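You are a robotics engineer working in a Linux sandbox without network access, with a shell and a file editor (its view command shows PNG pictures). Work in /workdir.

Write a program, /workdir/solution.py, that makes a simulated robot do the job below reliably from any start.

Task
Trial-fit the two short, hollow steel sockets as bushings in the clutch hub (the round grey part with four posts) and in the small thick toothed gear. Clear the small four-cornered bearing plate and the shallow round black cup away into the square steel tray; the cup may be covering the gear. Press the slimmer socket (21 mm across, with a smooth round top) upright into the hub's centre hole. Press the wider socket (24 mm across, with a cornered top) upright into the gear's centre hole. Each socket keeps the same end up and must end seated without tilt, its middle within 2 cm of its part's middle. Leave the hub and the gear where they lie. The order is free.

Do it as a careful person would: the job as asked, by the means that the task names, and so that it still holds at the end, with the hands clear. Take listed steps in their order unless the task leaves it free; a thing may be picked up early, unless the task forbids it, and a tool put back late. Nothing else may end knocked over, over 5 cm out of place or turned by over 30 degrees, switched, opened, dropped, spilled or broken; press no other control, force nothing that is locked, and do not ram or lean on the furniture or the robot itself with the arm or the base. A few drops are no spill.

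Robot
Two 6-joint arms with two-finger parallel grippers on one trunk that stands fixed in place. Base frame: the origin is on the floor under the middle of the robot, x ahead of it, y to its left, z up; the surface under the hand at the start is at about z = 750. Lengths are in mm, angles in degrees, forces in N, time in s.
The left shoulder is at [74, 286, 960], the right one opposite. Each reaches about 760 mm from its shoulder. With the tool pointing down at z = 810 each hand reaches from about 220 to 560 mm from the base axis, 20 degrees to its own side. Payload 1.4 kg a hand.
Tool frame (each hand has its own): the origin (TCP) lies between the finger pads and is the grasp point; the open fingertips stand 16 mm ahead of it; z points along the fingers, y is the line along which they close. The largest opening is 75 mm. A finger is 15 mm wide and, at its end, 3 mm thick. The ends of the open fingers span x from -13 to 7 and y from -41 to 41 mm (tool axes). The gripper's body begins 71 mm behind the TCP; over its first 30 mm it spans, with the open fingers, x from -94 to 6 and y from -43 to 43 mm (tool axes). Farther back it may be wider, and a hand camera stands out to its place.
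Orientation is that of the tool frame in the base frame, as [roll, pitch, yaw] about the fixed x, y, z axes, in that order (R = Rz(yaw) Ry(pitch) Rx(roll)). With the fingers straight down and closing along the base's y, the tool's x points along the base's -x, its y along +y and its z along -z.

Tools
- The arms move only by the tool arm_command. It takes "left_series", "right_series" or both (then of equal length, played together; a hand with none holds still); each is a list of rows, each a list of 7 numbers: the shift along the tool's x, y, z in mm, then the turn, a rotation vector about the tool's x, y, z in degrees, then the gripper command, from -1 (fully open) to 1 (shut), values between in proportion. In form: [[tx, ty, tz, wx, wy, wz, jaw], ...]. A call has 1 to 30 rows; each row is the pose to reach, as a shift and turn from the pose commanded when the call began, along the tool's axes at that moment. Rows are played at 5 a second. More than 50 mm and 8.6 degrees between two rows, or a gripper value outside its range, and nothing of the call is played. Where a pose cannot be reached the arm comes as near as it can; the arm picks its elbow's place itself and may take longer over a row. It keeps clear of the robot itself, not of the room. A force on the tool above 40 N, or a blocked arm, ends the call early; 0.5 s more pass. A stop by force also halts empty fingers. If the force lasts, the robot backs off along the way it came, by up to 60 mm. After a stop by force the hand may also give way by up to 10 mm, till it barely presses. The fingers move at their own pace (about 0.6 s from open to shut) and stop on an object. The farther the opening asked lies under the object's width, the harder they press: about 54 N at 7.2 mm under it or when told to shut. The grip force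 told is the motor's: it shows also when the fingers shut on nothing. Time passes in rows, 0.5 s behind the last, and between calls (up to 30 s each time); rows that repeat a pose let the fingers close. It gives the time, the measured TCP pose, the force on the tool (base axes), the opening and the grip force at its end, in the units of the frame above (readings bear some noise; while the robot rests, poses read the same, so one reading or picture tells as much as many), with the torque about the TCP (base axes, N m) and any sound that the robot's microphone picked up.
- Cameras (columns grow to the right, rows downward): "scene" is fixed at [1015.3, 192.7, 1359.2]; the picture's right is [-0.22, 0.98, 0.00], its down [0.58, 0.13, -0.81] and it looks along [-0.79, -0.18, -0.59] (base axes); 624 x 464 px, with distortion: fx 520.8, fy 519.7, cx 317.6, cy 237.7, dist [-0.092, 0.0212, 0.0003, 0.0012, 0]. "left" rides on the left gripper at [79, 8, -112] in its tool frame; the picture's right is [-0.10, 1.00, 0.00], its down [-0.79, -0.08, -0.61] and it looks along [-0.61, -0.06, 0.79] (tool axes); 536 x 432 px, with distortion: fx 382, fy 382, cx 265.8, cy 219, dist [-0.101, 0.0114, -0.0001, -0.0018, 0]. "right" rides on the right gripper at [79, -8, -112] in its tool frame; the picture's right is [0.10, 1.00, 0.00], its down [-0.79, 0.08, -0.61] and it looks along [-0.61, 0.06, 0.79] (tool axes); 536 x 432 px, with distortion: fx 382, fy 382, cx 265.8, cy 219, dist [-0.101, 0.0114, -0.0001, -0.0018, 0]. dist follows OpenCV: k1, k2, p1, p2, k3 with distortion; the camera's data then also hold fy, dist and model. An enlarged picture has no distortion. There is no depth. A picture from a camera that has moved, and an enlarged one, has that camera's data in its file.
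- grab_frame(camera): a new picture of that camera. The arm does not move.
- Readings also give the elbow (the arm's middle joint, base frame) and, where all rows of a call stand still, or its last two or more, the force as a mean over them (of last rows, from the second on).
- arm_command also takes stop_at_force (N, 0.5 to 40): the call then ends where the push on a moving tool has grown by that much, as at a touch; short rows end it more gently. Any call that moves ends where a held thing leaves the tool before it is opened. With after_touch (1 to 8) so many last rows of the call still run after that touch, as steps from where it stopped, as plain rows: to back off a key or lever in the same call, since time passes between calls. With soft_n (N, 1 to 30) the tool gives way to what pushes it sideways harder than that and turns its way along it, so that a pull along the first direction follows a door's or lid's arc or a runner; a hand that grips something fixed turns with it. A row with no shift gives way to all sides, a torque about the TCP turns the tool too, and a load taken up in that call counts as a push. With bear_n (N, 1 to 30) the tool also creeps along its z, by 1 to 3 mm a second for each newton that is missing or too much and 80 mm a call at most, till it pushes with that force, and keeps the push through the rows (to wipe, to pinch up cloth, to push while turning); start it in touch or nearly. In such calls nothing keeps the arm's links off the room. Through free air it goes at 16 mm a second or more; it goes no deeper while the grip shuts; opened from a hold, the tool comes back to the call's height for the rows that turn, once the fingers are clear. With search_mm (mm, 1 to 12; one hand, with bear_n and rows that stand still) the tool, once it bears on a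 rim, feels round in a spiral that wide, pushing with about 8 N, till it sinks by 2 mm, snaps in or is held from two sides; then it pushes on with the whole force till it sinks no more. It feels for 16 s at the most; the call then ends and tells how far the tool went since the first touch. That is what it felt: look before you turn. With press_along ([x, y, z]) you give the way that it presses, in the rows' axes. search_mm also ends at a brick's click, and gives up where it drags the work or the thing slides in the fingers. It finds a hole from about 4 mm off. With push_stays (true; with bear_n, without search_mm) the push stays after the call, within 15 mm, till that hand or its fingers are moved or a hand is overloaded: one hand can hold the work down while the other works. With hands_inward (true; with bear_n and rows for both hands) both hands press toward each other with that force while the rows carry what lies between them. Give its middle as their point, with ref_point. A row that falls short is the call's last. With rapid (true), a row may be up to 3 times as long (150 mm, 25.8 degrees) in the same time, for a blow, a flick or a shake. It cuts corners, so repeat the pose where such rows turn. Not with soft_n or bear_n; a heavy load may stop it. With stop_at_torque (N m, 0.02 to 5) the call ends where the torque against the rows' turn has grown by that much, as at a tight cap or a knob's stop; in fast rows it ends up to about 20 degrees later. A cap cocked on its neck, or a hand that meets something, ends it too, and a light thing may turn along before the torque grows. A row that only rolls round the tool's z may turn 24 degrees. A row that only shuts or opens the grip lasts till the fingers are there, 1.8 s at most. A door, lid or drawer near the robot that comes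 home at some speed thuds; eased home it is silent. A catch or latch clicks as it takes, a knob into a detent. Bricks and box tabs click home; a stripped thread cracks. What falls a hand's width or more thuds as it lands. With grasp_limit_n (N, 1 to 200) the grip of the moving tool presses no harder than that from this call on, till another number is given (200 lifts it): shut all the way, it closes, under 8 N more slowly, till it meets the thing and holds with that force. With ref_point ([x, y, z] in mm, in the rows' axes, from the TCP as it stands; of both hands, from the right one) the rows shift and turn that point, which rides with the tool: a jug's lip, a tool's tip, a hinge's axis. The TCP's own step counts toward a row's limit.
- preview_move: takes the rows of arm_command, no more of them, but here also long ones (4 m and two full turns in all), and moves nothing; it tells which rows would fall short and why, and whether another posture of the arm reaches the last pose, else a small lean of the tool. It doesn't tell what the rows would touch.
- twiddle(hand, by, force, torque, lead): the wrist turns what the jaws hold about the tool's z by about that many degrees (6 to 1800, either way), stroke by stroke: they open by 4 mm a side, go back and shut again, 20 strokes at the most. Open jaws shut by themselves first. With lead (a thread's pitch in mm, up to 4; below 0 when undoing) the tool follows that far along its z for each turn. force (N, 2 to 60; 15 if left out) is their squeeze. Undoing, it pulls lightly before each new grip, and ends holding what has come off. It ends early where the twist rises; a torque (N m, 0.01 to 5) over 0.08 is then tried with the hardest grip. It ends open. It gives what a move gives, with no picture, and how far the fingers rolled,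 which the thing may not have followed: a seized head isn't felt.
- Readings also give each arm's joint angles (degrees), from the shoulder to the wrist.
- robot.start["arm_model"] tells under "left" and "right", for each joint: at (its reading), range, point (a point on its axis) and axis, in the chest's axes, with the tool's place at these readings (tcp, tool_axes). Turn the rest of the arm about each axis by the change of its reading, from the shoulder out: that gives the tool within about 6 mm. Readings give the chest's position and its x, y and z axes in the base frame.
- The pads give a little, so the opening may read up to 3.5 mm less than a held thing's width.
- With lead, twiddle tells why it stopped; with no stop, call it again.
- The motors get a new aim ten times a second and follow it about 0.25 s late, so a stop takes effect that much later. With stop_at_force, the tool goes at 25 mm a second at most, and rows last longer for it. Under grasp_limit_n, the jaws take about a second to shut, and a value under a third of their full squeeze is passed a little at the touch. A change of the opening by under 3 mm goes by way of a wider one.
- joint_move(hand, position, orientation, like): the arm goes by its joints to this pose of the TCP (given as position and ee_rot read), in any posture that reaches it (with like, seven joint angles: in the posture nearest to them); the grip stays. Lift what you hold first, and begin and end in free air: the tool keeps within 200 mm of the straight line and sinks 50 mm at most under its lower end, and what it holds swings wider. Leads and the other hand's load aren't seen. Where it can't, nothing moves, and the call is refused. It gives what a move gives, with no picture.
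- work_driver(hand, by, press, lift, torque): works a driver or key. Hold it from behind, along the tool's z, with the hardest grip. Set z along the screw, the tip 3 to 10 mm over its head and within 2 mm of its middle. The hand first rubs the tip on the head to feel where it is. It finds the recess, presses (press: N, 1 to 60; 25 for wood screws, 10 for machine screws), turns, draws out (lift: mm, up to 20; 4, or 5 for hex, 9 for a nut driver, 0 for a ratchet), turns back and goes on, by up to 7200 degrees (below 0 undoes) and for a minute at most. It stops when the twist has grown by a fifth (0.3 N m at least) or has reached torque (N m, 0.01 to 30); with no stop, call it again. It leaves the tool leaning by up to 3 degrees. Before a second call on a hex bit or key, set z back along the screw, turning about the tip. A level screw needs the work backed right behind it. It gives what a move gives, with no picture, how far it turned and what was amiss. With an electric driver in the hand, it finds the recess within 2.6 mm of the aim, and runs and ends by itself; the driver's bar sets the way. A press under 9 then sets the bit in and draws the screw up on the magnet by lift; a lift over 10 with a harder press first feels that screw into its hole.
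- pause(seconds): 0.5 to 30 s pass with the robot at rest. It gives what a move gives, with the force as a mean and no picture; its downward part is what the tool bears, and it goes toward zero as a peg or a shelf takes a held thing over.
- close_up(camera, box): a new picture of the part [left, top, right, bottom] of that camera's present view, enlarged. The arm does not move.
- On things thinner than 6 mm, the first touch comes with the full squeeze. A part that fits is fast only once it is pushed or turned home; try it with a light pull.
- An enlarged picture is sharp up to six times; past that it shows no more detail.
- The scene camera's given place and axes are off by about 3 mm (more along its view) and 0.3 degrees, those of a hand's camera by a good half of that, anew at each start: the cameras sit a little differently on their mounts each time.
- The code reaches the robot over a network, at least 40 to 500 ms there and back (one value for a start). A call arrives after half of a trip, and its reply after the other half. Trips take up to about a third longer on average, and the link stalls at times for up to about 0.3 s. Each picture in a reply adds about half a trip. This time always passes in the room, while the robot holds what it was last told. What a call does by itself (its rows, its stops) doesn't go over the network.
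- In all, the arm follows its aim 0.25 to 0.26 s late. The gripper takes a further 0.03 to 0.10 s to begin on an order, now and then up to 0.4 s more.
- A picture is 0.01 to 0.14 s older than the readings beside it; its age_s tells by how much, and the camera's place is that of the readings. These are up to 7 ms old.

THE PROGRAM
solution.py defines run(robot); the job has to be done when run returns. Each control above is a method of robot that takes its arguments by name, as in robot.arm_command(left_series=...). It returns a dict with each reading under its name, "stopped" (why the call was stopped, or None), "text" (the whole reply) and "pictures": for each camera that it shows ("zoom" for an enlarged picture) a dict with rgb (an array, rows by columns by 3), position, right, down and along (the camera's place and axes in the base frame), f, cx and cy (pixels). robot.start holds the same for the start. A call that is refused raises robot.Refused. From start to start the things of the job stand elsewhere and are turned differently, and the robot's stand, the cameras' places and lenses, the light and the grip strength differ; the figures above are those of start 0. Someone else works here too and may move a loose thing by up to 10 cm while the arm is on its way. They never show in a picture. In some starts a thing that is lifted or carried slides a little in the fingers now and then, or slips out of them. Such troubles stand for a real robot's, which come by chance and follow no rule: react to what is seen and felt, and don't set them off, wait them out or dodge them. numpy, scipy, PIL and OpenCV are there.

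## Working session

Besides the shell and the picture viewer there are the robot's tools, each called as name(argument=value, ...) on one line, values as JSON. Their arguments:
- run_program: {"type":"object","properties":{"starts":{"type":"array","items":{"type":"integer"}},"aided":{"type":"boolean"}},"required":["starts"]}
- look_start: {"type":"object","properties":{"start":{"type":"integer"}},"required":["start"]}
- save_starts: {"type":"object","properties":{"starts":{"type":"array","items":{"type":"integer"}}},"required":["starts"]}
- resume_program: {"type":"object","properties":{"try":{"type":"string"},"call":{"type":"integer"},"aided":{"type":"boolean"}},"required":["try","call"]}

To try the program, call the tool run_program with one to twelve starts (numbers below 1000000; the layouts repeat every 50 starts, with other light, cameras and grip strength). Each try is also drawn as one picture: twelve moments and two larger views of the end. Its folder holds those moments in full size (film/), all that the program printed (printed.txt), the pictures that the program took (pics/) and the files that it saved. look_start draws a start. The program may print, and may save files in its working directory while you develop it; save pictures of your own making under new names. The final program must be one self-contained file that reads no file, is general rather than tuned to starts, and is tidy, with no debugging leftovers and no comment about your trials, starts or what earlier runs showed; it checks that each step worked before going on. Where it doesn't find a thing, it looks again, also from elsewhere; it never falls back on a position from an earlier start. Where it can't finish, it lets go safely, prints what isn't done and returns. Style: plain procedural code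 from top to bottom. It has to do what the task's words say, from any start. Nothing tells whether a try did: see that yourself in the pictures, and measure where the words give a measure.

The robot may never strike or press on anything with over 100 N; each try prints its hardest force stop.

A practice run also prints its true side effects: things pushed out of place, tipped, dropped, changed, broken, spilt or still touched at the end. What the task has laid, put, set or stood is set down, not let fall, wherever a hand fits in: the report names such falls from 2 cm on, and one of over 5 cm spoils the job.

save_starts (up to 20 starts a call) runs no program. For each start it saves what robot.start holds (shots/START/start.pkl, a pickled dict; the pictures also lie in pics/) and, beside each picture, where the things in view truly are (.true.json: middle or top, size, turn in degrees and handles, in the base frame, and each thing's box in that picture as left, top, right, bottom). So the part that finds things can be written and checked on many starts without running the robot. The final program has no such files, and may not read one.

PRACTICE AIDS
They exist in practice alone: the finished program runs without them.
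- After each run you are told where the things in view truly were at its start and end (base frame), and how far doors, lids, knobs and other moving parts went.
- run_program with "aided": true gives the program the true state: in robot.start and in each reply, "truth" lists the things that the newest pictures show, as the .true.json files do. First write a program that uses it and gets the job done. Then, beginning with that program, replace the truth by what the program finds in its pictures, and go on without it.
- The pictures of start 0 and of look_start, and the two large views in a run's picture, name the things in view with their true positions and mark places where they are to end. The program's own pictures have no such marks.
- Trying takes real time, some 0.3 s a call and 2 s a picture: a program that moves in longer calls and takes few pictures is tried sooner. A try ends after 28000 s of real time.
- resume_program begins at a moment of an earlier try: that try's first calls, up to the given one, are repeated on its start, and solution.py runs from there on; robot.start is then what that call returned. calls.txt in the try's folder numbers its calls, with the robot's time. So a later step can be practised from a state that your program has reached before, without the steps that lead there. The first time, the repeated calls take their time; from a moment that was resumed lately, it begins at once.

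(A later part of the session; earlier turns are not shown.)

View /workdir/v/a3.png

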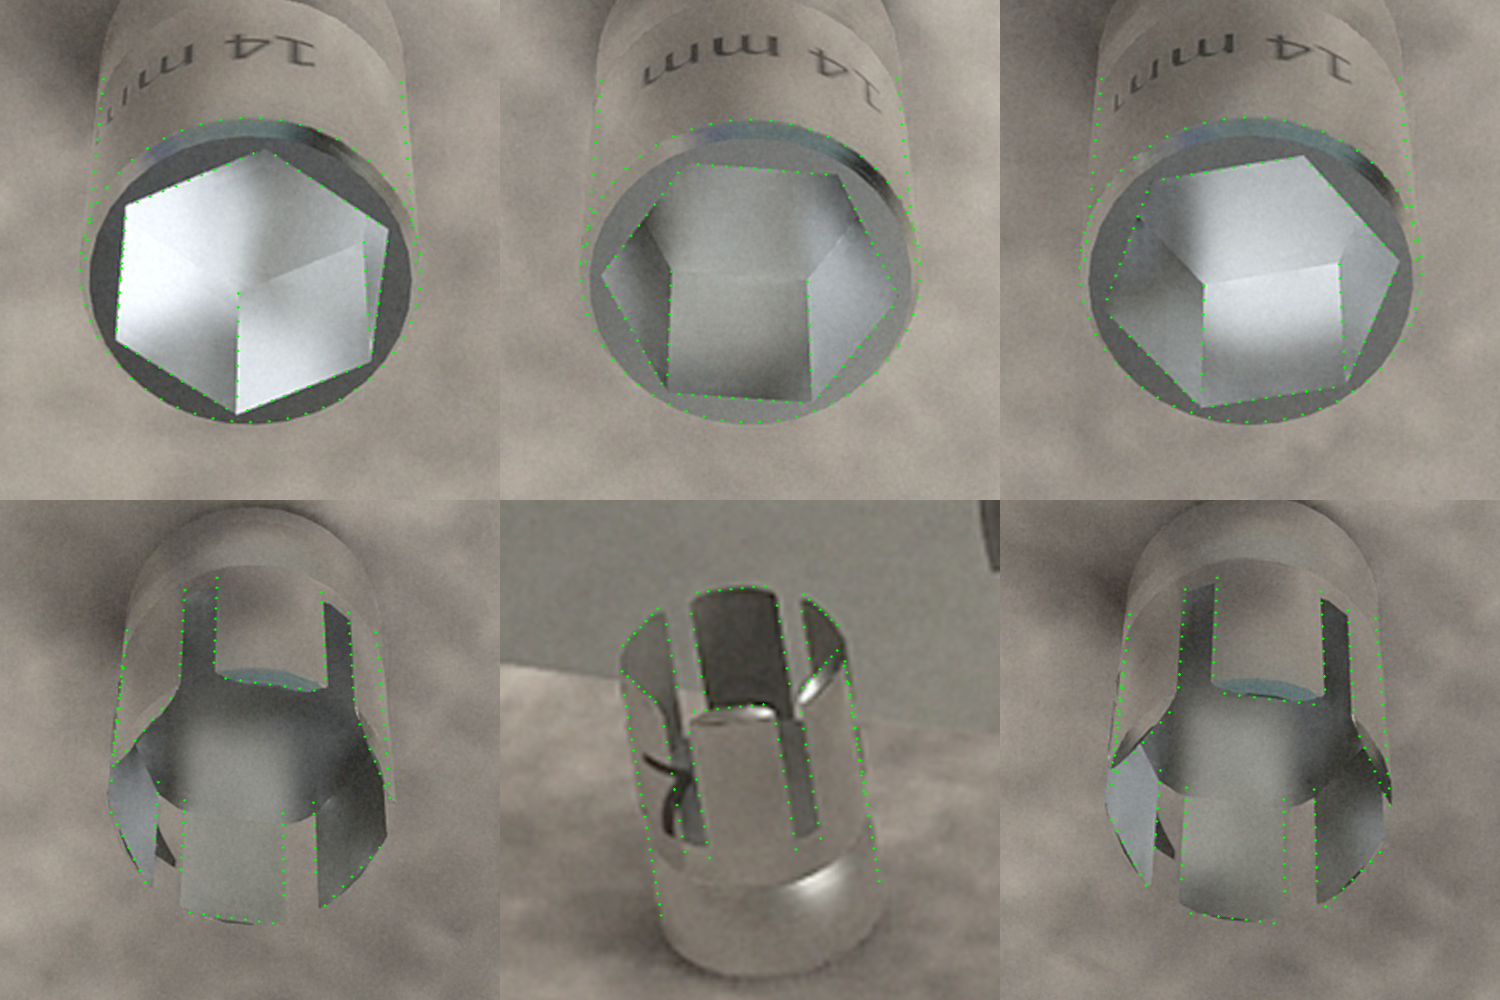

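```bash
cd /workdir && ls && cat src/10_vision.py
```

```text
dev
kin.py
mf.py
mont.py
pics
runs
shots
solution.py
src
start0
summ.py
summ2.py
t1.py
t2.py
t3.py
t4.py
t5.py
t6.py
t7.py
t8.py
v
import cv2
import numpy as np
from scipy.optimize import least_squares
from scipy.spatial.transform import Rotation

TABLE = 750.0
UP = np.array([0.0, 0.0, 1.0])
HANDS = ("left", "right")
BASE = {"left": np.array([60.0, 300.0, 960.0]), "right": np.array([60.0, -300.0, 960.0])}


# ---------------------------------------------------------------- geometry

def turn(vector):
    """Rotation matrix of a rotation vector in degrees."""
    return cv2.Rodrigues(np.radians(np.asarray(vector, float)))[0]


def turn_vector(rot):
    return Rotation.from_matrix(rot).as_rotvec(degrees=True)


def norm(vectors):
    return np.linalg.norm(vectors, axis=-1)


def unit(vectors):
    return vectors / (norm(vectors)[..., None] + 1e-9)


def bearing(vector):
    return np.degrees(np.arctan2(vector[1], vector[0]))


def wrap(angle, period):
    return (angle + period / 2) % period - period / 2


def nudged(thing, change):
    """A copy of a camera or part, shifted by change[:3] and turned by change[3:]."""
    return dict(thing, pos=thing["pos"] + change[:3], rot=turn(change[3:]) @ thing["rot"])


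# ---------------------------------------------------------------- cameras

def view_of(picture):
    u, _, vt = np.linalg.svd(np.array([picture["right"], picture["down"], picture["along"]], float).T)
    return {"rgb": np.asarray(picture["rgb"], np.float32),
            "pos": np.array(picture["position"], float), "rot": u @ vt,
            "f": np.array([picture["f"], picture.get("fy", picture["f"])], float),
            "c": np.array([picture["cx"], picture["cy"]], float),
            "dist": np.array(picture.get("dist", np.zeros(5)), float)}


def project(view, points):
    local = (np.asarray(points, float) - view["pos"]) @ view["rot"]
    depth = np.maximum(local[..., 2], 1.0)
    x, y = np.clip(local[..., 0] / depth, -1.5, 1.5), np.clip(local[..., 1] / depth, -1.5, 1.5)
    if view["dist"].any():
        k1, k2, p1, p2, k3 = view["dist"]
        r2 = x * x + y * y
        gain = 1 + r2 * (k1 + r2 * (k2 + r2 * k3))
        x, y = (x * gain + 2 * p1 * x * y + p2 * (r2 + 2 * x * x),
                y * gain + p1 * (r2 + 2 * y * y) + 2 * p2 * x * y)
    return np.stack([x, y], -1) * view["f"] + view["c"]


def on_level(view, pixels, z):
    """Where the rays through these pixels meet the horizontal plane at height z."""
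    lens = np.array([[view["f"][0], 0, view["c"][0]], [0, view["f"][1], view["c"][1]], [0, 0, 1]])
    flat = cv2.undistortPoints(np.asarray(pixels, float).reshape(-1, 1, 2), lens, view["dist"])[:, 0]
    rays = np.c_[flat, np.ones(len(flat))] @ view["rot"].T
    return view["pos"] + rays * ((z - view["pos"][2]) / np.minimum(rays[:, 2:], -0.05))


def in_picture(view, pixels, border=3):
    size = np.array(view["rgb"].shape[1::-1])
    return ((pixels >= border) & (pixels < size - 1 - border)).all(-1)


def sample(image, pixels):
    return cv2.remap(image, pixels.astype(np.float32), None, cv2.INTER_LINEAR, borderMode=cv2.BORDER_REPLICATE)


def blur(image, sigma):
    return cv2.GaussianBlur(image, (0, 0), sigma)


def top_view(view, image, corner, shape, cell, z):
    """The plane at height z as seen from straight above (rows along x), and where it is in view."""
    points = np.empty((*shape, 3))
    points[..., 0] = corner[0] + cell * np.arange(shape[0])[:, None]
    points[..., 1] = corner[1] + cell * np.arange(shape[1])
    points[..., 2] = z
    pixels = project(view, points)
    return sample(image, pixels), in_picture(view, pixels)


def stitched(tiles):
    """One large picture from overlapping enlargements of a fixed camera."""
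    f = np.mean([tile["f"][0] for tile in tiles])
    size = np.array(tiles[0]["rgb"].shape[1::-1])
    low = np.min([-tile["c"] / tile["f"] for tile in tiles], 0) * f
    high = np.max([(size - tile["c"]) / tile["f"] for tile in tiles], 0) * f
    ramps = [np.minimum(np.arange(n), np.arange(n)[::-1]).clip(0, 40) for n in size]
    feather = np.outer(ramps[1], ramps[0]).astype(np.float32)[..., None]
    total = 0
    for tile in tiles:
        scale = f / tile["f"]
        place = np.c_[np.diag(scale), -tile["c"] * scale - low]
        total = total + cv2.warpAffine(np.dstack([tile["rgb"] * feather, feather]), place, (high - low).astype(int))
    return dict(tiles[0], rgb=total[..., :3] / (total[..., 3:] + 1e-6), f=np.array([f, f]), c=-low)


# ---------------------------------------------------------------- locating a camera by the bench's grain

MAP_CORNER = np.array([-50.0, -850.0])
MAP_CELL = 0.75
MAP_SHAPE = np.array([1400, 2260])


def grain(view, corner, shape):
    """The fine mottling of the bench top, freed of shading."""
    grey, seen = top_view(view, blur(view["rgb"].mean(2), 0.6), corner, shape, MAP_CELL, TABLE)
    weight = seen.astype(np.float32)
    fine, coarse = (blur(np.log(grey + 12) * weight, s) / (blur(weight, s) + 1e-6) for s in (1.2, 5.3))
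    return np.tanh((fine - coarse) / 0.05) * weight


def peak_offset(before, peak, after):
    return 0.5 * (after - before) / np.maximum(2 * peak - before - after, 1e-6)


def grain_matches(view, chart, search, stride):
    """Pixels of the view, and the places on the chart that show the same patch of bench."""
    half = 18
    middle = on_level(view, [[view["c"][0], 100]], TABLE)[0, :2]
    span = min(1.2 * (view["pos"][2] - TABLE) + 80, 280)
    low, high = (np.clip((middle + s - MAP_CORNER) / MAP_CELL, search, MAP_SHAPE - search).astype(int)
                 for s in (-span, span))
    found = []
    if (high - low).min() > 2 * half:
        seen = grain(view, MAP_CORNER + low * MAP_CELL, high - low)
        for i in range(half, seen.shape[0] - half, stride):
            for j in range(half, seen.shape[1] - half, stride):
                patch = seen[i - half:i + half + 1, j - half:j + half + 1]
                if np.count_nonzero(patch) < 0.99 * patch.size:
                    continue
                row, col, wide = low[0] + i, low[1] + j, half + search
                fit = cv2.matchTemplate(chart[row - wide:row + wide + 1, col - wide:col + wide + 1], patch,
                                        cv2.TM_CCOEFF_NORMED)
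                _, best, _, (q, p) = cv2.minMaxLoc(fit)
                if best > 0.5 and 0 < min(p, q) and max(p, q) < 2 * search:
                    found.append([row, col, row - search + p + peak_offset(*fit[p - 1:p + 2, q]),
                                  col - search + q + peak_offset(*fit[p, q - 1:q + 2])])
    places = MAP_CORNER + np.reshape(found, (-1, 2, 2)) * MAP_CELL
    places = np.concatenate([places, np.full((len(places), 2, 1), TABLE)], -1)
    return places[:, 0], places[:, 1]


def located(view, chart, searches):
    """The view with its camera where the bench's grain shows it to be, or None."""
    change = np.zeros(6)
    for search in searches:
        guess = nudged(view, change)
        expected, places = grain_matches(guess, chart, search, 26 if search > 10 else 16)
        if len(places) < 12:
            return None
        if search > 10:
            keep = cv2.findHomography(expected[:, :2], places[:, :2], cv2.RANSAC, 2.0)[1].ravel() > 0
            expected, places = expected[keep], places[keep]
        pixels = project(guess, expected)

        def misfit(x):
            return np.r_[(project(nudged(view, x), places) - pixels).ravel(), x / 50]

        change = least_squares(misfit, change, loss="soft_l1", f_scale=0.5).x
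        change = least_squares(misfit, change, loss="cauchy", f_scale=0.25).x
    agreeing = (norm(misfit(change)[:-6].reshape(-1, 2)) < 0.8).sum()
    return dict(nudged(view, change), agreeing=agreeing) if agreeing >= 30 and norm(change[3:]) < 14 else None


# ---------------------------------------------------------------- the parts' edges

def ring(radius, z, low=False, middle=(0, 0)):
    """Rows of [point, tangent, flag]; flagged edges lie low on a socket, where it may hide them itself."""
    a = np.linspace(0, 2 * np.pi, int(np.clip(6 * radius, 24, 150)), endpoint=False)
    zero = 0 * a
    return np.c_[middle[0] + radius * np.cos(a), middle[1] + radius * np.sin(a), zero + z,
                 -np.sin(a), np.cos(a), zero, zero + low]


def line(start, end, count, low=False):
    tangent = unit(np.subtract(end, start).astype(float))
    return np.c_[np.linspace(start, end, count), np.tile(tangent, (count, 1)), np.full(count, low)]


def all_round(edges, times):
    spins = [turn([0, 0, 360 * k / times]).T for k in range(times)]
    return np.vstack([np.c_[edges[:, :3] @ spin, edges[:, 3:6] @ spin, edges[:, 6]] for spin in spins])


SOCKETS = ("wide", "slim")
SOCKET_RADIUS, SOCKET_HEIGHT = 9.1, 28.0
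SOCKET_FOOT = np.vstack([ring(9.2, 0.7, True), ring(9.2, 9.5, True)])
EDGES = {
    "hub": np.vstack([ring(12.6, 18), ring(37.2, 21), ring(51.3, 5.5), ring(55.6, 5.5)]),
    "cup": np.vstack([ring(27.9, 13.5), ring(24.5, 13.5), ring(11, 7.5), ring(6, 7.5)]),
    "gear": np.vstack([ring(26.2, 14.5), ring(21.7, 13.9), ring(12.9, 13.9), ring(8.7, 13.9)]),
    "plate": np.vstack([ring(9.6, 11), ring(13.4, 11), ring(15.6, 11),
                        all_round(np.vstack([line([26.2, -17, 5], [26.2, 17, 5], 30),
                                             ring(5.9, 5, middle=(17.5, 17.5)),
                                             ring(3.3, 5, middle=(17.5, 17.5))]), 4)]),
    "tray": all_round(line([84, -68, 39], [84, 68, 39], 70), 4),
    "stool": ring(55, 167),
    "slim": np.vstack([SOCKET_FOOT, ring(9.0, 26.8),
                       all_round(np.vstack([line([-3.4, 7.15, 28], [3.4, 7.15, 28], 10),
                                            line([8.25, 0, 14], [8.25, 0, 26], 8, True)]), 6)]),
    "wide": np.vstack([SOCKET_FOOT,
                       all_round(np.vstack([line([-2.8, 8.65, 27.7], [2.8, 8.65, 27.7], 7),
                                            line([-3.45, 8.5, 13], [-3.45, 8.5, 26], 9, True),
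                                            line([3.45, 8.5, 13], [3.45, 8.5, 26], 9, True)]), 6)]),
}
YAWS = {"plate": np.arange(0, 90, 4.0), "tray": np.arange(0, 90, 2.0),
        "slim": np.arange(0, 60, 6.0), "wide": np.arange(0, 60, 6.0)}


def outline(view, part):
    """Points and tangents of those edges of the part that the camera can see."""
    edges = part["edges"] if "edges" in part else EDGES[part["kind"]]
    if part["kind"] in SOCKETS:
        eye = unit((view["pos"] - part["pos"]) @ part["rot"] - SOCKET_HEIGHT / 2 * UP)
        outside = (norm(edges[:, :2]) > SOCKET_RADIUS - 0.2) & (edges[:, :2] @ unit(eye[:2]) > 1.5)
        mouth = edges[:, :2] + (SOCKET_HEIGHT - edges[:, 2:3]) * eye[:2] / max(eye[2], 0.01)
        inside = (norm(mouth) < SOCKET_RADIUS - 1.5) & (edges[:, 2] > 12)
        flank = SOCKET_RADIUS * unit(np.cross(eye, UP))
        edges = np.vstack([edges[(edges[:, 6] == 0) | outside | inside]] + [
            line(side * flank + 2 * UP, side * flank + 25 * UP, int(2 + 24 * norm(eye[:2]))) for side in (-1, 1)])
    return part["pos"] + edges[:, :3] @ part["rot"].T, edges[:, 3:6] @ part["rot"].T


def edge_field(rgb, sigma):
    """Edge directions as doubled-angle vectors, and their squared strength, over all three colours."""
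    logs = blur(np.log(rgb + 12), sigma)
    gx, gy = cv2.Scharr(logs, -1, 1, 0) / 32, cv2.Scharr(logs, -1, 0, 1) / 32
    mean = np.full((1, 3), 1 / 3, np.float32)
    xx, yy, xy = (cv2.transform(product, mean) for product in (gx * gx, gy * gy, gx * gy))
    return np.dstack([xx - yy, 2 * xy, xx + yy])


def candidates(view, kind, low, high, count, foot=TABLE):
    """The places between the corners low and high where the picture's edges best match the part's."""
    cell = 1.5 if kind in ("tray", "stool") else 0.7
    edges = EDGES[kind][EDGES[kind][:, 6] == 0]
    half = int(norm(edges[:, :2]).max() / cell) + 3
    corner = np.asarray(low[:2]) - half * cell
    shape = ((np.asarray(high[:2]) - low[:2]) / cell).astype(int) + 2 * half + 1
    pixels_per_cell = cell * view["f"][0] / norm(view["pos"] - np.r_[corner + shape * cell / 2, foot])
    image = blur(view["rgb"], 0.4 * pixels_per_cell)
    fields = {}
    for z in np.unique(edges[:, 2]):
        rgb, seen = top_view(view, image, corner, shape, cell, foot + z)
        field = edge_field(rgb, 0.5)
        fields[z] = [blur(field[..., k] * seen / (field[..., 2] + 0.04 ** 2), 0.7) for k in (0, 1)]
    best, best_yaw = np.full(shape, -1, np.float32), np.zeros(shape, np.float32)
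    for yaw in YAWS.get(kind, [0.0]):
        spin = turn([0, 0, yaw]).T
        cells = np.round(edges[:, :3] @ spin / cell).astype(int) + half
        tx, ty, _ = (edges[:, 3:6] @ spin).T
        match = 0
        for z, field in fields.items():
            for layer, weight in zip(field, (tx * tx - ty * ty, -2 * tx * ty)):
                kernel = np.zeros((2 * half + 1, 2 * half + 1), np.float32)
                np.add.at(kernel, (cells[:, 0], cells[:, 1]), weight * (edges[:, 2] == z) / len(edges))
                match = match + cv2.filter2D(layer, -1, kernel)
        best_yaw[match > best] = yaw
        best = np.maximum(best, match)
    best, best_yaw = best[half:-half, half:-half].copy(), best_yaw[half:-half, half:-half]
    found = []
    for _ in range(count):
        _, match, _, (j, i) = cv2.minMaxLoc(best)
        if match > 0.1:
            found.append({"kind": kind, "pos": np.array([low[0] + i * cell, low[1] + j * cell, foot]),
                          "rot": turn([0, 0, best_yaw[i, j]]), "match": match})
        cv2.circle(best, (j, i), max(3, half // 5), -1, -1)
    return found


def edge_profiles(view, part, offsets):
    """For each visible model point: its pixel, its normal, and the edge strength across it."""
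    if "field" not in view:
        view["field"] = edge_field(view["rgb"], 0.9)
    points, tangents = outline(view, part)
    pixels = project(view, points)
    normals = unit(project(view, points + 0.1 * tangents) - pixels) @ [[0, 1], [-1, 0]]
    keep = in_picture(view, pixels)
    if "hidden" in view:
        keep &= sample(view["hidden"], pixels[None])[0] == 0
    field = sample(view["field"], pixels[:, None] + normals[:, None] * offsets[:, None])
    nx, ny = normals.T[..., None]
    across = field[..., 0] * (nx * nx - ny * ny) + field[..., 1] * 2 * nx * ny
    return points[keep], pixels[keep], normals[keep], across[keep], field[keep, :, 2], keep.mean()


def fitted(views, part, freedom=None):
    """The part moved onto the pictures' edges, with a score from 0 to 1 for how well they agree.

    freedom tells how far each of the six coordinates may be expected to change."""
    if freedom is None:
        freedom = [5, 5, 0, 0, 0, 5 * (part["kind"] in YAWS)]
    x = np.zeros(6)
    for reach in (1.6, 1.0, 0.6):
        now = nudged(part, x * freedom)
        terms = []
        for view in views:
            scale = view["f"][0] / norm(part["pos"] - view["pos"])
            offsets = np.linspace(-1, 1, 17) * max(reach * scale, 2.0)
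            points, pixels, normals, across, power, _ = edge_profiles(view, now, offsets)
            strength = across / np.sqrt(power + 1e-6)
            rows, k = np.arange(len(points)), strength[:, 1:-1].argmax(1) + 1
            peak = strength[rows, k].clip(0)
            fine = peak_offset(strength[rows, k - 1], peak, strength[rows, k + 1]).clip(-1, 1)
            targets = pixels + normals * (offsets[k] + fine * (offsets[1] - offsets[0]))[:, None]
            terms.append((view, (points - now["pos"]) @ now["rot"], targets,
                          normals * (peak / (peak + 0.02) / scale)[:, None]))

        def misfit(x):
            moved = nudged(part, x * freedom)
            return np.concatenate([0.3 * x] + [
                ((project(view, moved["pos"] + local @ moved["rot"].T) - targets) * weights).sum(1)
                for view, local, targets, weights in terms])

        x = least_squares(misfit, x, loss="soft_l1", f_scale=0.1).x
    part = nudged(part, x * freedom)
    scores = []
    for view in views:
        scale = view["f"][0] / norm(part["pos"] - view["pos"])
        _, _, _, across, power, shown = edge_profiles(view, part, np.linspace(-1, 1, 5) * max(0.3 * scale, 0.7))
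        scores.append((across / (power + 0.02 ** 2)).max(1).mean() if shown > 0.3 else 0.0)
    return dict(part, score=float(np.mean(scores)))
```

```bash
cd /workdir && cat src/20_arm.py
```

```text
# ---------------------------------------------------------------- the arms' geometry

DOWN = np.diag([-1.0, 1.0, -1.0])
WRIST = np.array([-44.0, 0.0, -166.4])
SHOULDER_OUT, UPPER_ARM, FOREARM, WRIST_LINK = 20.0, 264.0, 252.3, 73.7
JOINT_LOW = np.array([-120.0, -30, 16, -65, -75, -110])
JOINT_HIGH = np.array([120.0, 110, 150, 98, 75, 110])
JOINT_SLACK = np.array([0.2, 0.6, 0.36, 0.25, 0.3, 0.3])
JOINT_STIFFNESS = np.array([24.4, 24.4, 24.4, 3.05, 3.05, 3.05])
PUSH_POINT = np.array([0.0, 0.0, 28.0])
FULL_GAP = 75.0
TIP = 16.0


def attitude(heading, lean):
    """Tool axes with the fingers closing level, leaning outward along the heading."""
    return turn([0, 0, heading]) @ turn([0, -lean, 0]) @ DOWN


def joints_of(hand, pose):
    """Swing, shoulder, elbow (0 when stretched), wrist pitch, wrist yaw and roll for a tool pose."""
    wrist = pose["pos"] + pose["rot"] @ WRIST - BASE[hand]
    swing = bearing(wrist)
    pitch, yaw, roll = Rotation.from_matrix(turn([0, 0, -swing]) @ pose["rot"] @ DOWN).as_euler("YXZ")
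    out = norm(wrist[:2]) - SHOULDER_OUT + WRIST_LINK * np.sin(pitch)
    up = wrist[2] + WRIST_LINK * np.cos(pitch)
    elbow = np.arccos(np.clip((out ** 2 + up ** 2 - UPPER_ARM ** 2 - FOREARM ** 2) / (2 * UPPER_ARM * FOREARM), -1, 1))
    shoulder = np.arctan2(out, up) - np.arctan2(FOREARM * np.sin(elbow), UPPER_ARM + FOREARM * np.cos(elbow))
    return np.r_[swing, np.degrees([shoulder, elbow, np.pi + pitch - shoulder - elbow, yaw, roll])]


def pose_of(hand, joints):
    shoulder, forearm, link = np.radians(np.cumsum(joints[1:4]))
    wrist = sum(length * np.array([np.sin(a), 0, np.cos(a)])
                for length, a in ((UPPER_ARM, shoulder), (FOREARM, forearm), (WRIST_LINK, link)))
    swing = turn([0, 0, joints[0]])
    rot = swing @ turn([0, np.degrees(link) - 180, 0]) @ turn([joints[4], 0, 0]) @ turn([0, 0, joints[5]]) @ DOWN
    return {"pos": BASE[hand] + swing @ (wrist + [SHOULDER_OUT, 0, 0]) - rot @ WRIST, "rot": rot}


def folded(swing):
    return np.array([swing, 9.0, 74.0, 94.0, 0.0, 0.0])


def shifted(pose, shift):
    return dict(pose, pos=pose["pos"] + shift)


def compose(frame, local):
    return dict(local, pos=frame["pos"] + frame["rot"] @ local["pos"], rot=frame["rot"] @ local["rot"])


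def relative(frame, pose):
    return dict(pose, pos=(pose["pos"] - frame["pos"]) @ frame["rot"], rot=frame["rot"].T @ pose["rot"])


def finger_sections(gap, side):
    """Corners of cross-sections of one finger in the tool frame, from its tip to its root."""
    return np.array([[[x, side * (gap / 2 + y), z] for x in (back, 7) for y in (0, thick)]
                     for z, back, thick in ((TIP, -8, 3), (-14, -32, 8), (-45, -56, 19), (-68, -92, 26))], float)


def finger_edges(gap):
    edges = []
    for side in (-1, 1):
        for start, end, count in (([4.2, 0, 14.5], [-4.8, 0, 14.5], 20), ([-9.8, 0, 11.5], [-30.8, 0.1, -15.5], 25),
                                  ([6.2, 3.15, 12.5], [6.2, 7, -11.5], 25), ([6.2, 0.8, 14.8], [6.2, 2.2, 14.8], 10)):
            edges.append(line(*(np.add([start, end], [0, gap / 2, 0]) * [1, side, 1]), count))
    return np.vstack(edges)


def gripper_points(gap):
    """Points on the fingers, and points on the gripper's body, camera and rod, in the tool frame."""
    fingers = []
    for side in (-1, 1):
        sections = finger_sections(gap, side)
        edges = np.vstack([np.linspace(a, b, 6) for a, b in zip(sections, sections[1:])])
        fingers.append(np.linspace(edges[:, :2], edges[:, 2:], 4).reshape(-1, 3))
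    body = [[x, y, z] for x in np.linspace(-94, 7, 6) for y in np.linspace(-62, 62, 7) for z in (-71, -100)]
    camera = [[86 + x, y, -121 + z] for x, z in ((-17, 0), (17, 0), (0, 17), (9, 9)) for y in (-20, 0, 20)]
    rod = [[x, y, -116] for x in (10, 30, 50) for y in (-12, 12)]
    return np.vstack(fingers), np.array(body + camera + rod, float)


# ---------------------------------------------------------------- knowing where a hand is

def read_pose(job, hand):
    reading = job["reading"]
    return {"pos": np.array(reading[hand + "_position"], float),
            "rot": Rotation.from_euler("xyz", reading[hand + "_ee_rot"], degrees=True).as_matrix()}


def gap_of(job, hand):
    return job["reading"][hand + "_finger_gap"]


def corrected(job, hand, pose):
    """The true pose that goes with a pose as the motors read it."""
    return {"pos": pose["pos"] + job[hand]["shift"], "rot": pose["rot"] @ job[hand]["twist"]}


def true_pose(job, hand):
    return corrected(job, hand, read_pose(job, hand))


def joints_for(job, hand, pose):
    """The joint readings at which the tool truly has this pose."""
    return joints_of(hand, {"pos": pose["pos"] - job[hand]["shift"], "rot": pose["rot"] @ job[hand]["twist"].T})


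def close_up(job, camera, view, point, radius):
    """An enlargement of the view round a point, with the camera where the view has it."""
    size = np.array(view["rgb"].shape[1::-1], float)
    half = np.clip(radius * view["f"][0] / norm(point - view["pos"]) / size[1], 1 / 12, 1 / 2) * size
    middle = np.clip(project(view, point), half, size - half)
    box = [int(round(v)) for v in np.r_[middle - half, middle + half]]
    zoom = view_of(job["robot"].close_up(camera=camera, box=box)["pictures"]["zoom"])
    return compose(view, relative(view.get("as_read", view), zoom))


def with_gripper_hidden(view, tool, gap):
    hidden = np.zeros(view["rgb"].shape[:2], np.uint8)
    solids = [np.array([[x, y, z] for x in (-94, 7) for y in (-70, 70) for z in (-62, -90)], float)]
    for side in (-1, 1):
        sections = finger_sections(gap - 1, side)
        solids += [np.vstack(pair) for pair in zip(sections, sections[1:])]
    for solid in solids:
        pixels = project(view, tool["pos"] + solid @ tool["rot"].T)
        cv2.fillConvexPoly(hidden, cv2.convexHull(pixels.astype(np.int32)), 255)
    return dict(view, hidden=hidden)


def measure_mount(job, hand):
    """Find from the fingertips in its picture how the hand's camera sits on the gripper."""
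    tool = read_pose(job, hand)
    view = view_of(job["robot"].grab_frame(camera=hand)["pictures"][hand])
    zoom = close_up(job, hand, view, tool["pos"], 42)
    fingers = dict(tool, kind="fingers", edges=finger_edges(gap_of(job, hand)))
    slide = [3, 3, 3, 0, 0, 0]
    fingers = max((fitted([zoom], shifted(fingers, zoom["rot"] @ [a, b, 0]), slide)
                   for a in (-2.5, 0, 2.5) for b in (-2.5, 0, 2.5)), key=lambda f: f["score"])
    fingers = fitted([zoom], fitted([zoom], fingers, slide), slide)
    if fingers["score"] > job[hand].get("mount", {"score": -1})["score"]:
        job[hand]["mount"] = relative(zoom, dict(tool, score=fingers["score"],
                                                 pos=(fingers if fingers["score"] > 0.6 else tool)["pos"]))


def look(job, hand, searches=(24, 3)):
    """A picture from the hand's camera; where the bench's grain is recognised, it corrects the hand's pose."""
    arm = job[hand]
    raw = view_of(job["robot"].grab_frame(camera=hand)["pictures"][hand])
    camera_on_tool = relative(arm["mount"], dict(raw, pos=np.zeros(3), rot=np.eye(3)))
    guess = compose(true_pose(job, hand), camera_on_tool)
    view = located(guess, job["chart"], searches) or located(guess, job["chart"], (80, 8, 3))
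    if view:
        tool, read = compose(view, arm["mount"]), read_pose(job, hand)
        arm["shift"], arm["twist"] = tool["pos"] - read["pos"], read["rot"].T @ tool["rot"]
    view = dict(view or guess, sure=bool(view), as_read={"pos": raw["pos"], "rot": raw["rot"]})
    return with_gripper_hidden(view, true_pose(job, hand), gap_of(job, hand))


# ---------------------------------------------------------------- moving

def play(job, hand, rows, **options):
    """Send rows of six numbers with the hand's present grip. True if nothing stopped them."""
    jaw = float(np.clip(1 - 2 * job[hand]["gap"] / FULL_GAP, -1, 1))
    options[hand + "_series"] = [[float(v) for v in row] + [jaw] for row in rows]
    job["reading"] = job["robot"].arm_command(**options)
    return not job["reading"]["stopped"]


def set_gap(job, hand, gap, **options):
    job[hand]["gap"] = gap
    return play(job, hand, np.zeros((3, 6)), **options)


def strain(hand, joints, force):
    """How far each joint's command has to lie beyond the joint for the fingertips to give this force."""
    tips = [compose(pose_of(hand, q), {"pos": PUSH_POINT, "rot": DOWN})["pos"] for q in [joints, *(joints + np.eye(6))]]
    return (np.array(tips[1:]) - tips[0]) @ force / JOINT_STIFFNESS


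def follow(job, hand, path, push=None, **options):
    """Go through joint positions. Each joint's command leads by what its friction holds back.

    push is the force to give at the end of a move that is meant to touch."""
    arm = job[hand]
    for first in range(0, len(path), 30):
        begin = last = joints_of(hand, read_pose(job, hand))
        lead, piece = arm["lead"], path[first:first + 30]
        start = pose_of(hand, last + lead + arm["strain"])
        strains = np.linspace(arm["strain"], strain(hand, piece[-1], np.zeros(3) if push is None else push), len(piece) + 1)
        rows = []
        for joints, extra in zip(piece, strains[1:]):
            lead = np.clip(lead + 5 * (joints - last), -JOINT_SLACK, JOINT_SLACK)
            step = relative(start, pose_of(hand, joints + lead + extra))
            rows.append(np.r_[step["pos"], turn_vector(step["rot"])])
            last = joints
        if not play(job, hand, rows, **options):
            arm["lead"] = arm["strain"] = np.zeros(6)
            return False
        end = joints_of(hand, read_pose(job, hand))
        arm["lead"], arm["strain"] = last + lead - end, strains[-1]
        if push is None:
            dragged = (end - begin) * np.sign(lead) > 0.2
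            arm["lead"] = np.where(dragged, 0.9 * np.sign(lead) * JOINT_SLACK, arm["lead"].clip(-JOINT_SLACK, JOINT_SLACK))
    return True


def straight(job, hand, goal, step=8.0, **options):
    """Move the tool along a straight line to a true pose."""
    start = true_pose(job, hand)
    change = np.r_[goal["pos"] - start["pos"], turn_vector(goal["rot"] @ start["rot"].T)]
    count = int(max(norm(change[:3]) / step, norm(change[3:]) / 4, norm(job[hand]['strain']) / 2, norm(options.get('push', np.zeros(3))) / 3)) + 2
    path = [joints_for(job, hand, nudged(start, change * k / count)) for k in range(1, count + 1)]
    return follow(job, hand, path, **options)


def joint_path(hand, stations):
    """Joint positions through the stations, spaced to suit one row each."""
    path = []
    for a, b in zip(stations, stations[1:]):
        poses = [pose_of(hand, joints) for joints in np.linspace(a, b, 9)]
        steps = [relative(p, q) for p, q in zip(poses, poses[1:])]
        count = int(8 * max(max(norm(s["pos"]) / 24, norm(turn_vector(s["rot"])) / 5) for s in steps)) + 2
        path += list(np.linspace(a, b, count)[1:])
    return path


def settle(job, hand, goal, within=0.6):
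    """Bring the tool to a true pose, checking by the hand's camera. Gives the last view."""
    for _ in range(6):
        straight(job, hand, goal)
        view = look(job, hand, (8,))
        miss = relative(goal, true_pose(job, hand))
        if norm((goal["rot"] @ miss["pos"]) * [1, 1, 0.6]) < within and norm(turn_vector(miss["rot"])) < 1.5 * within:
            break
    return view
```

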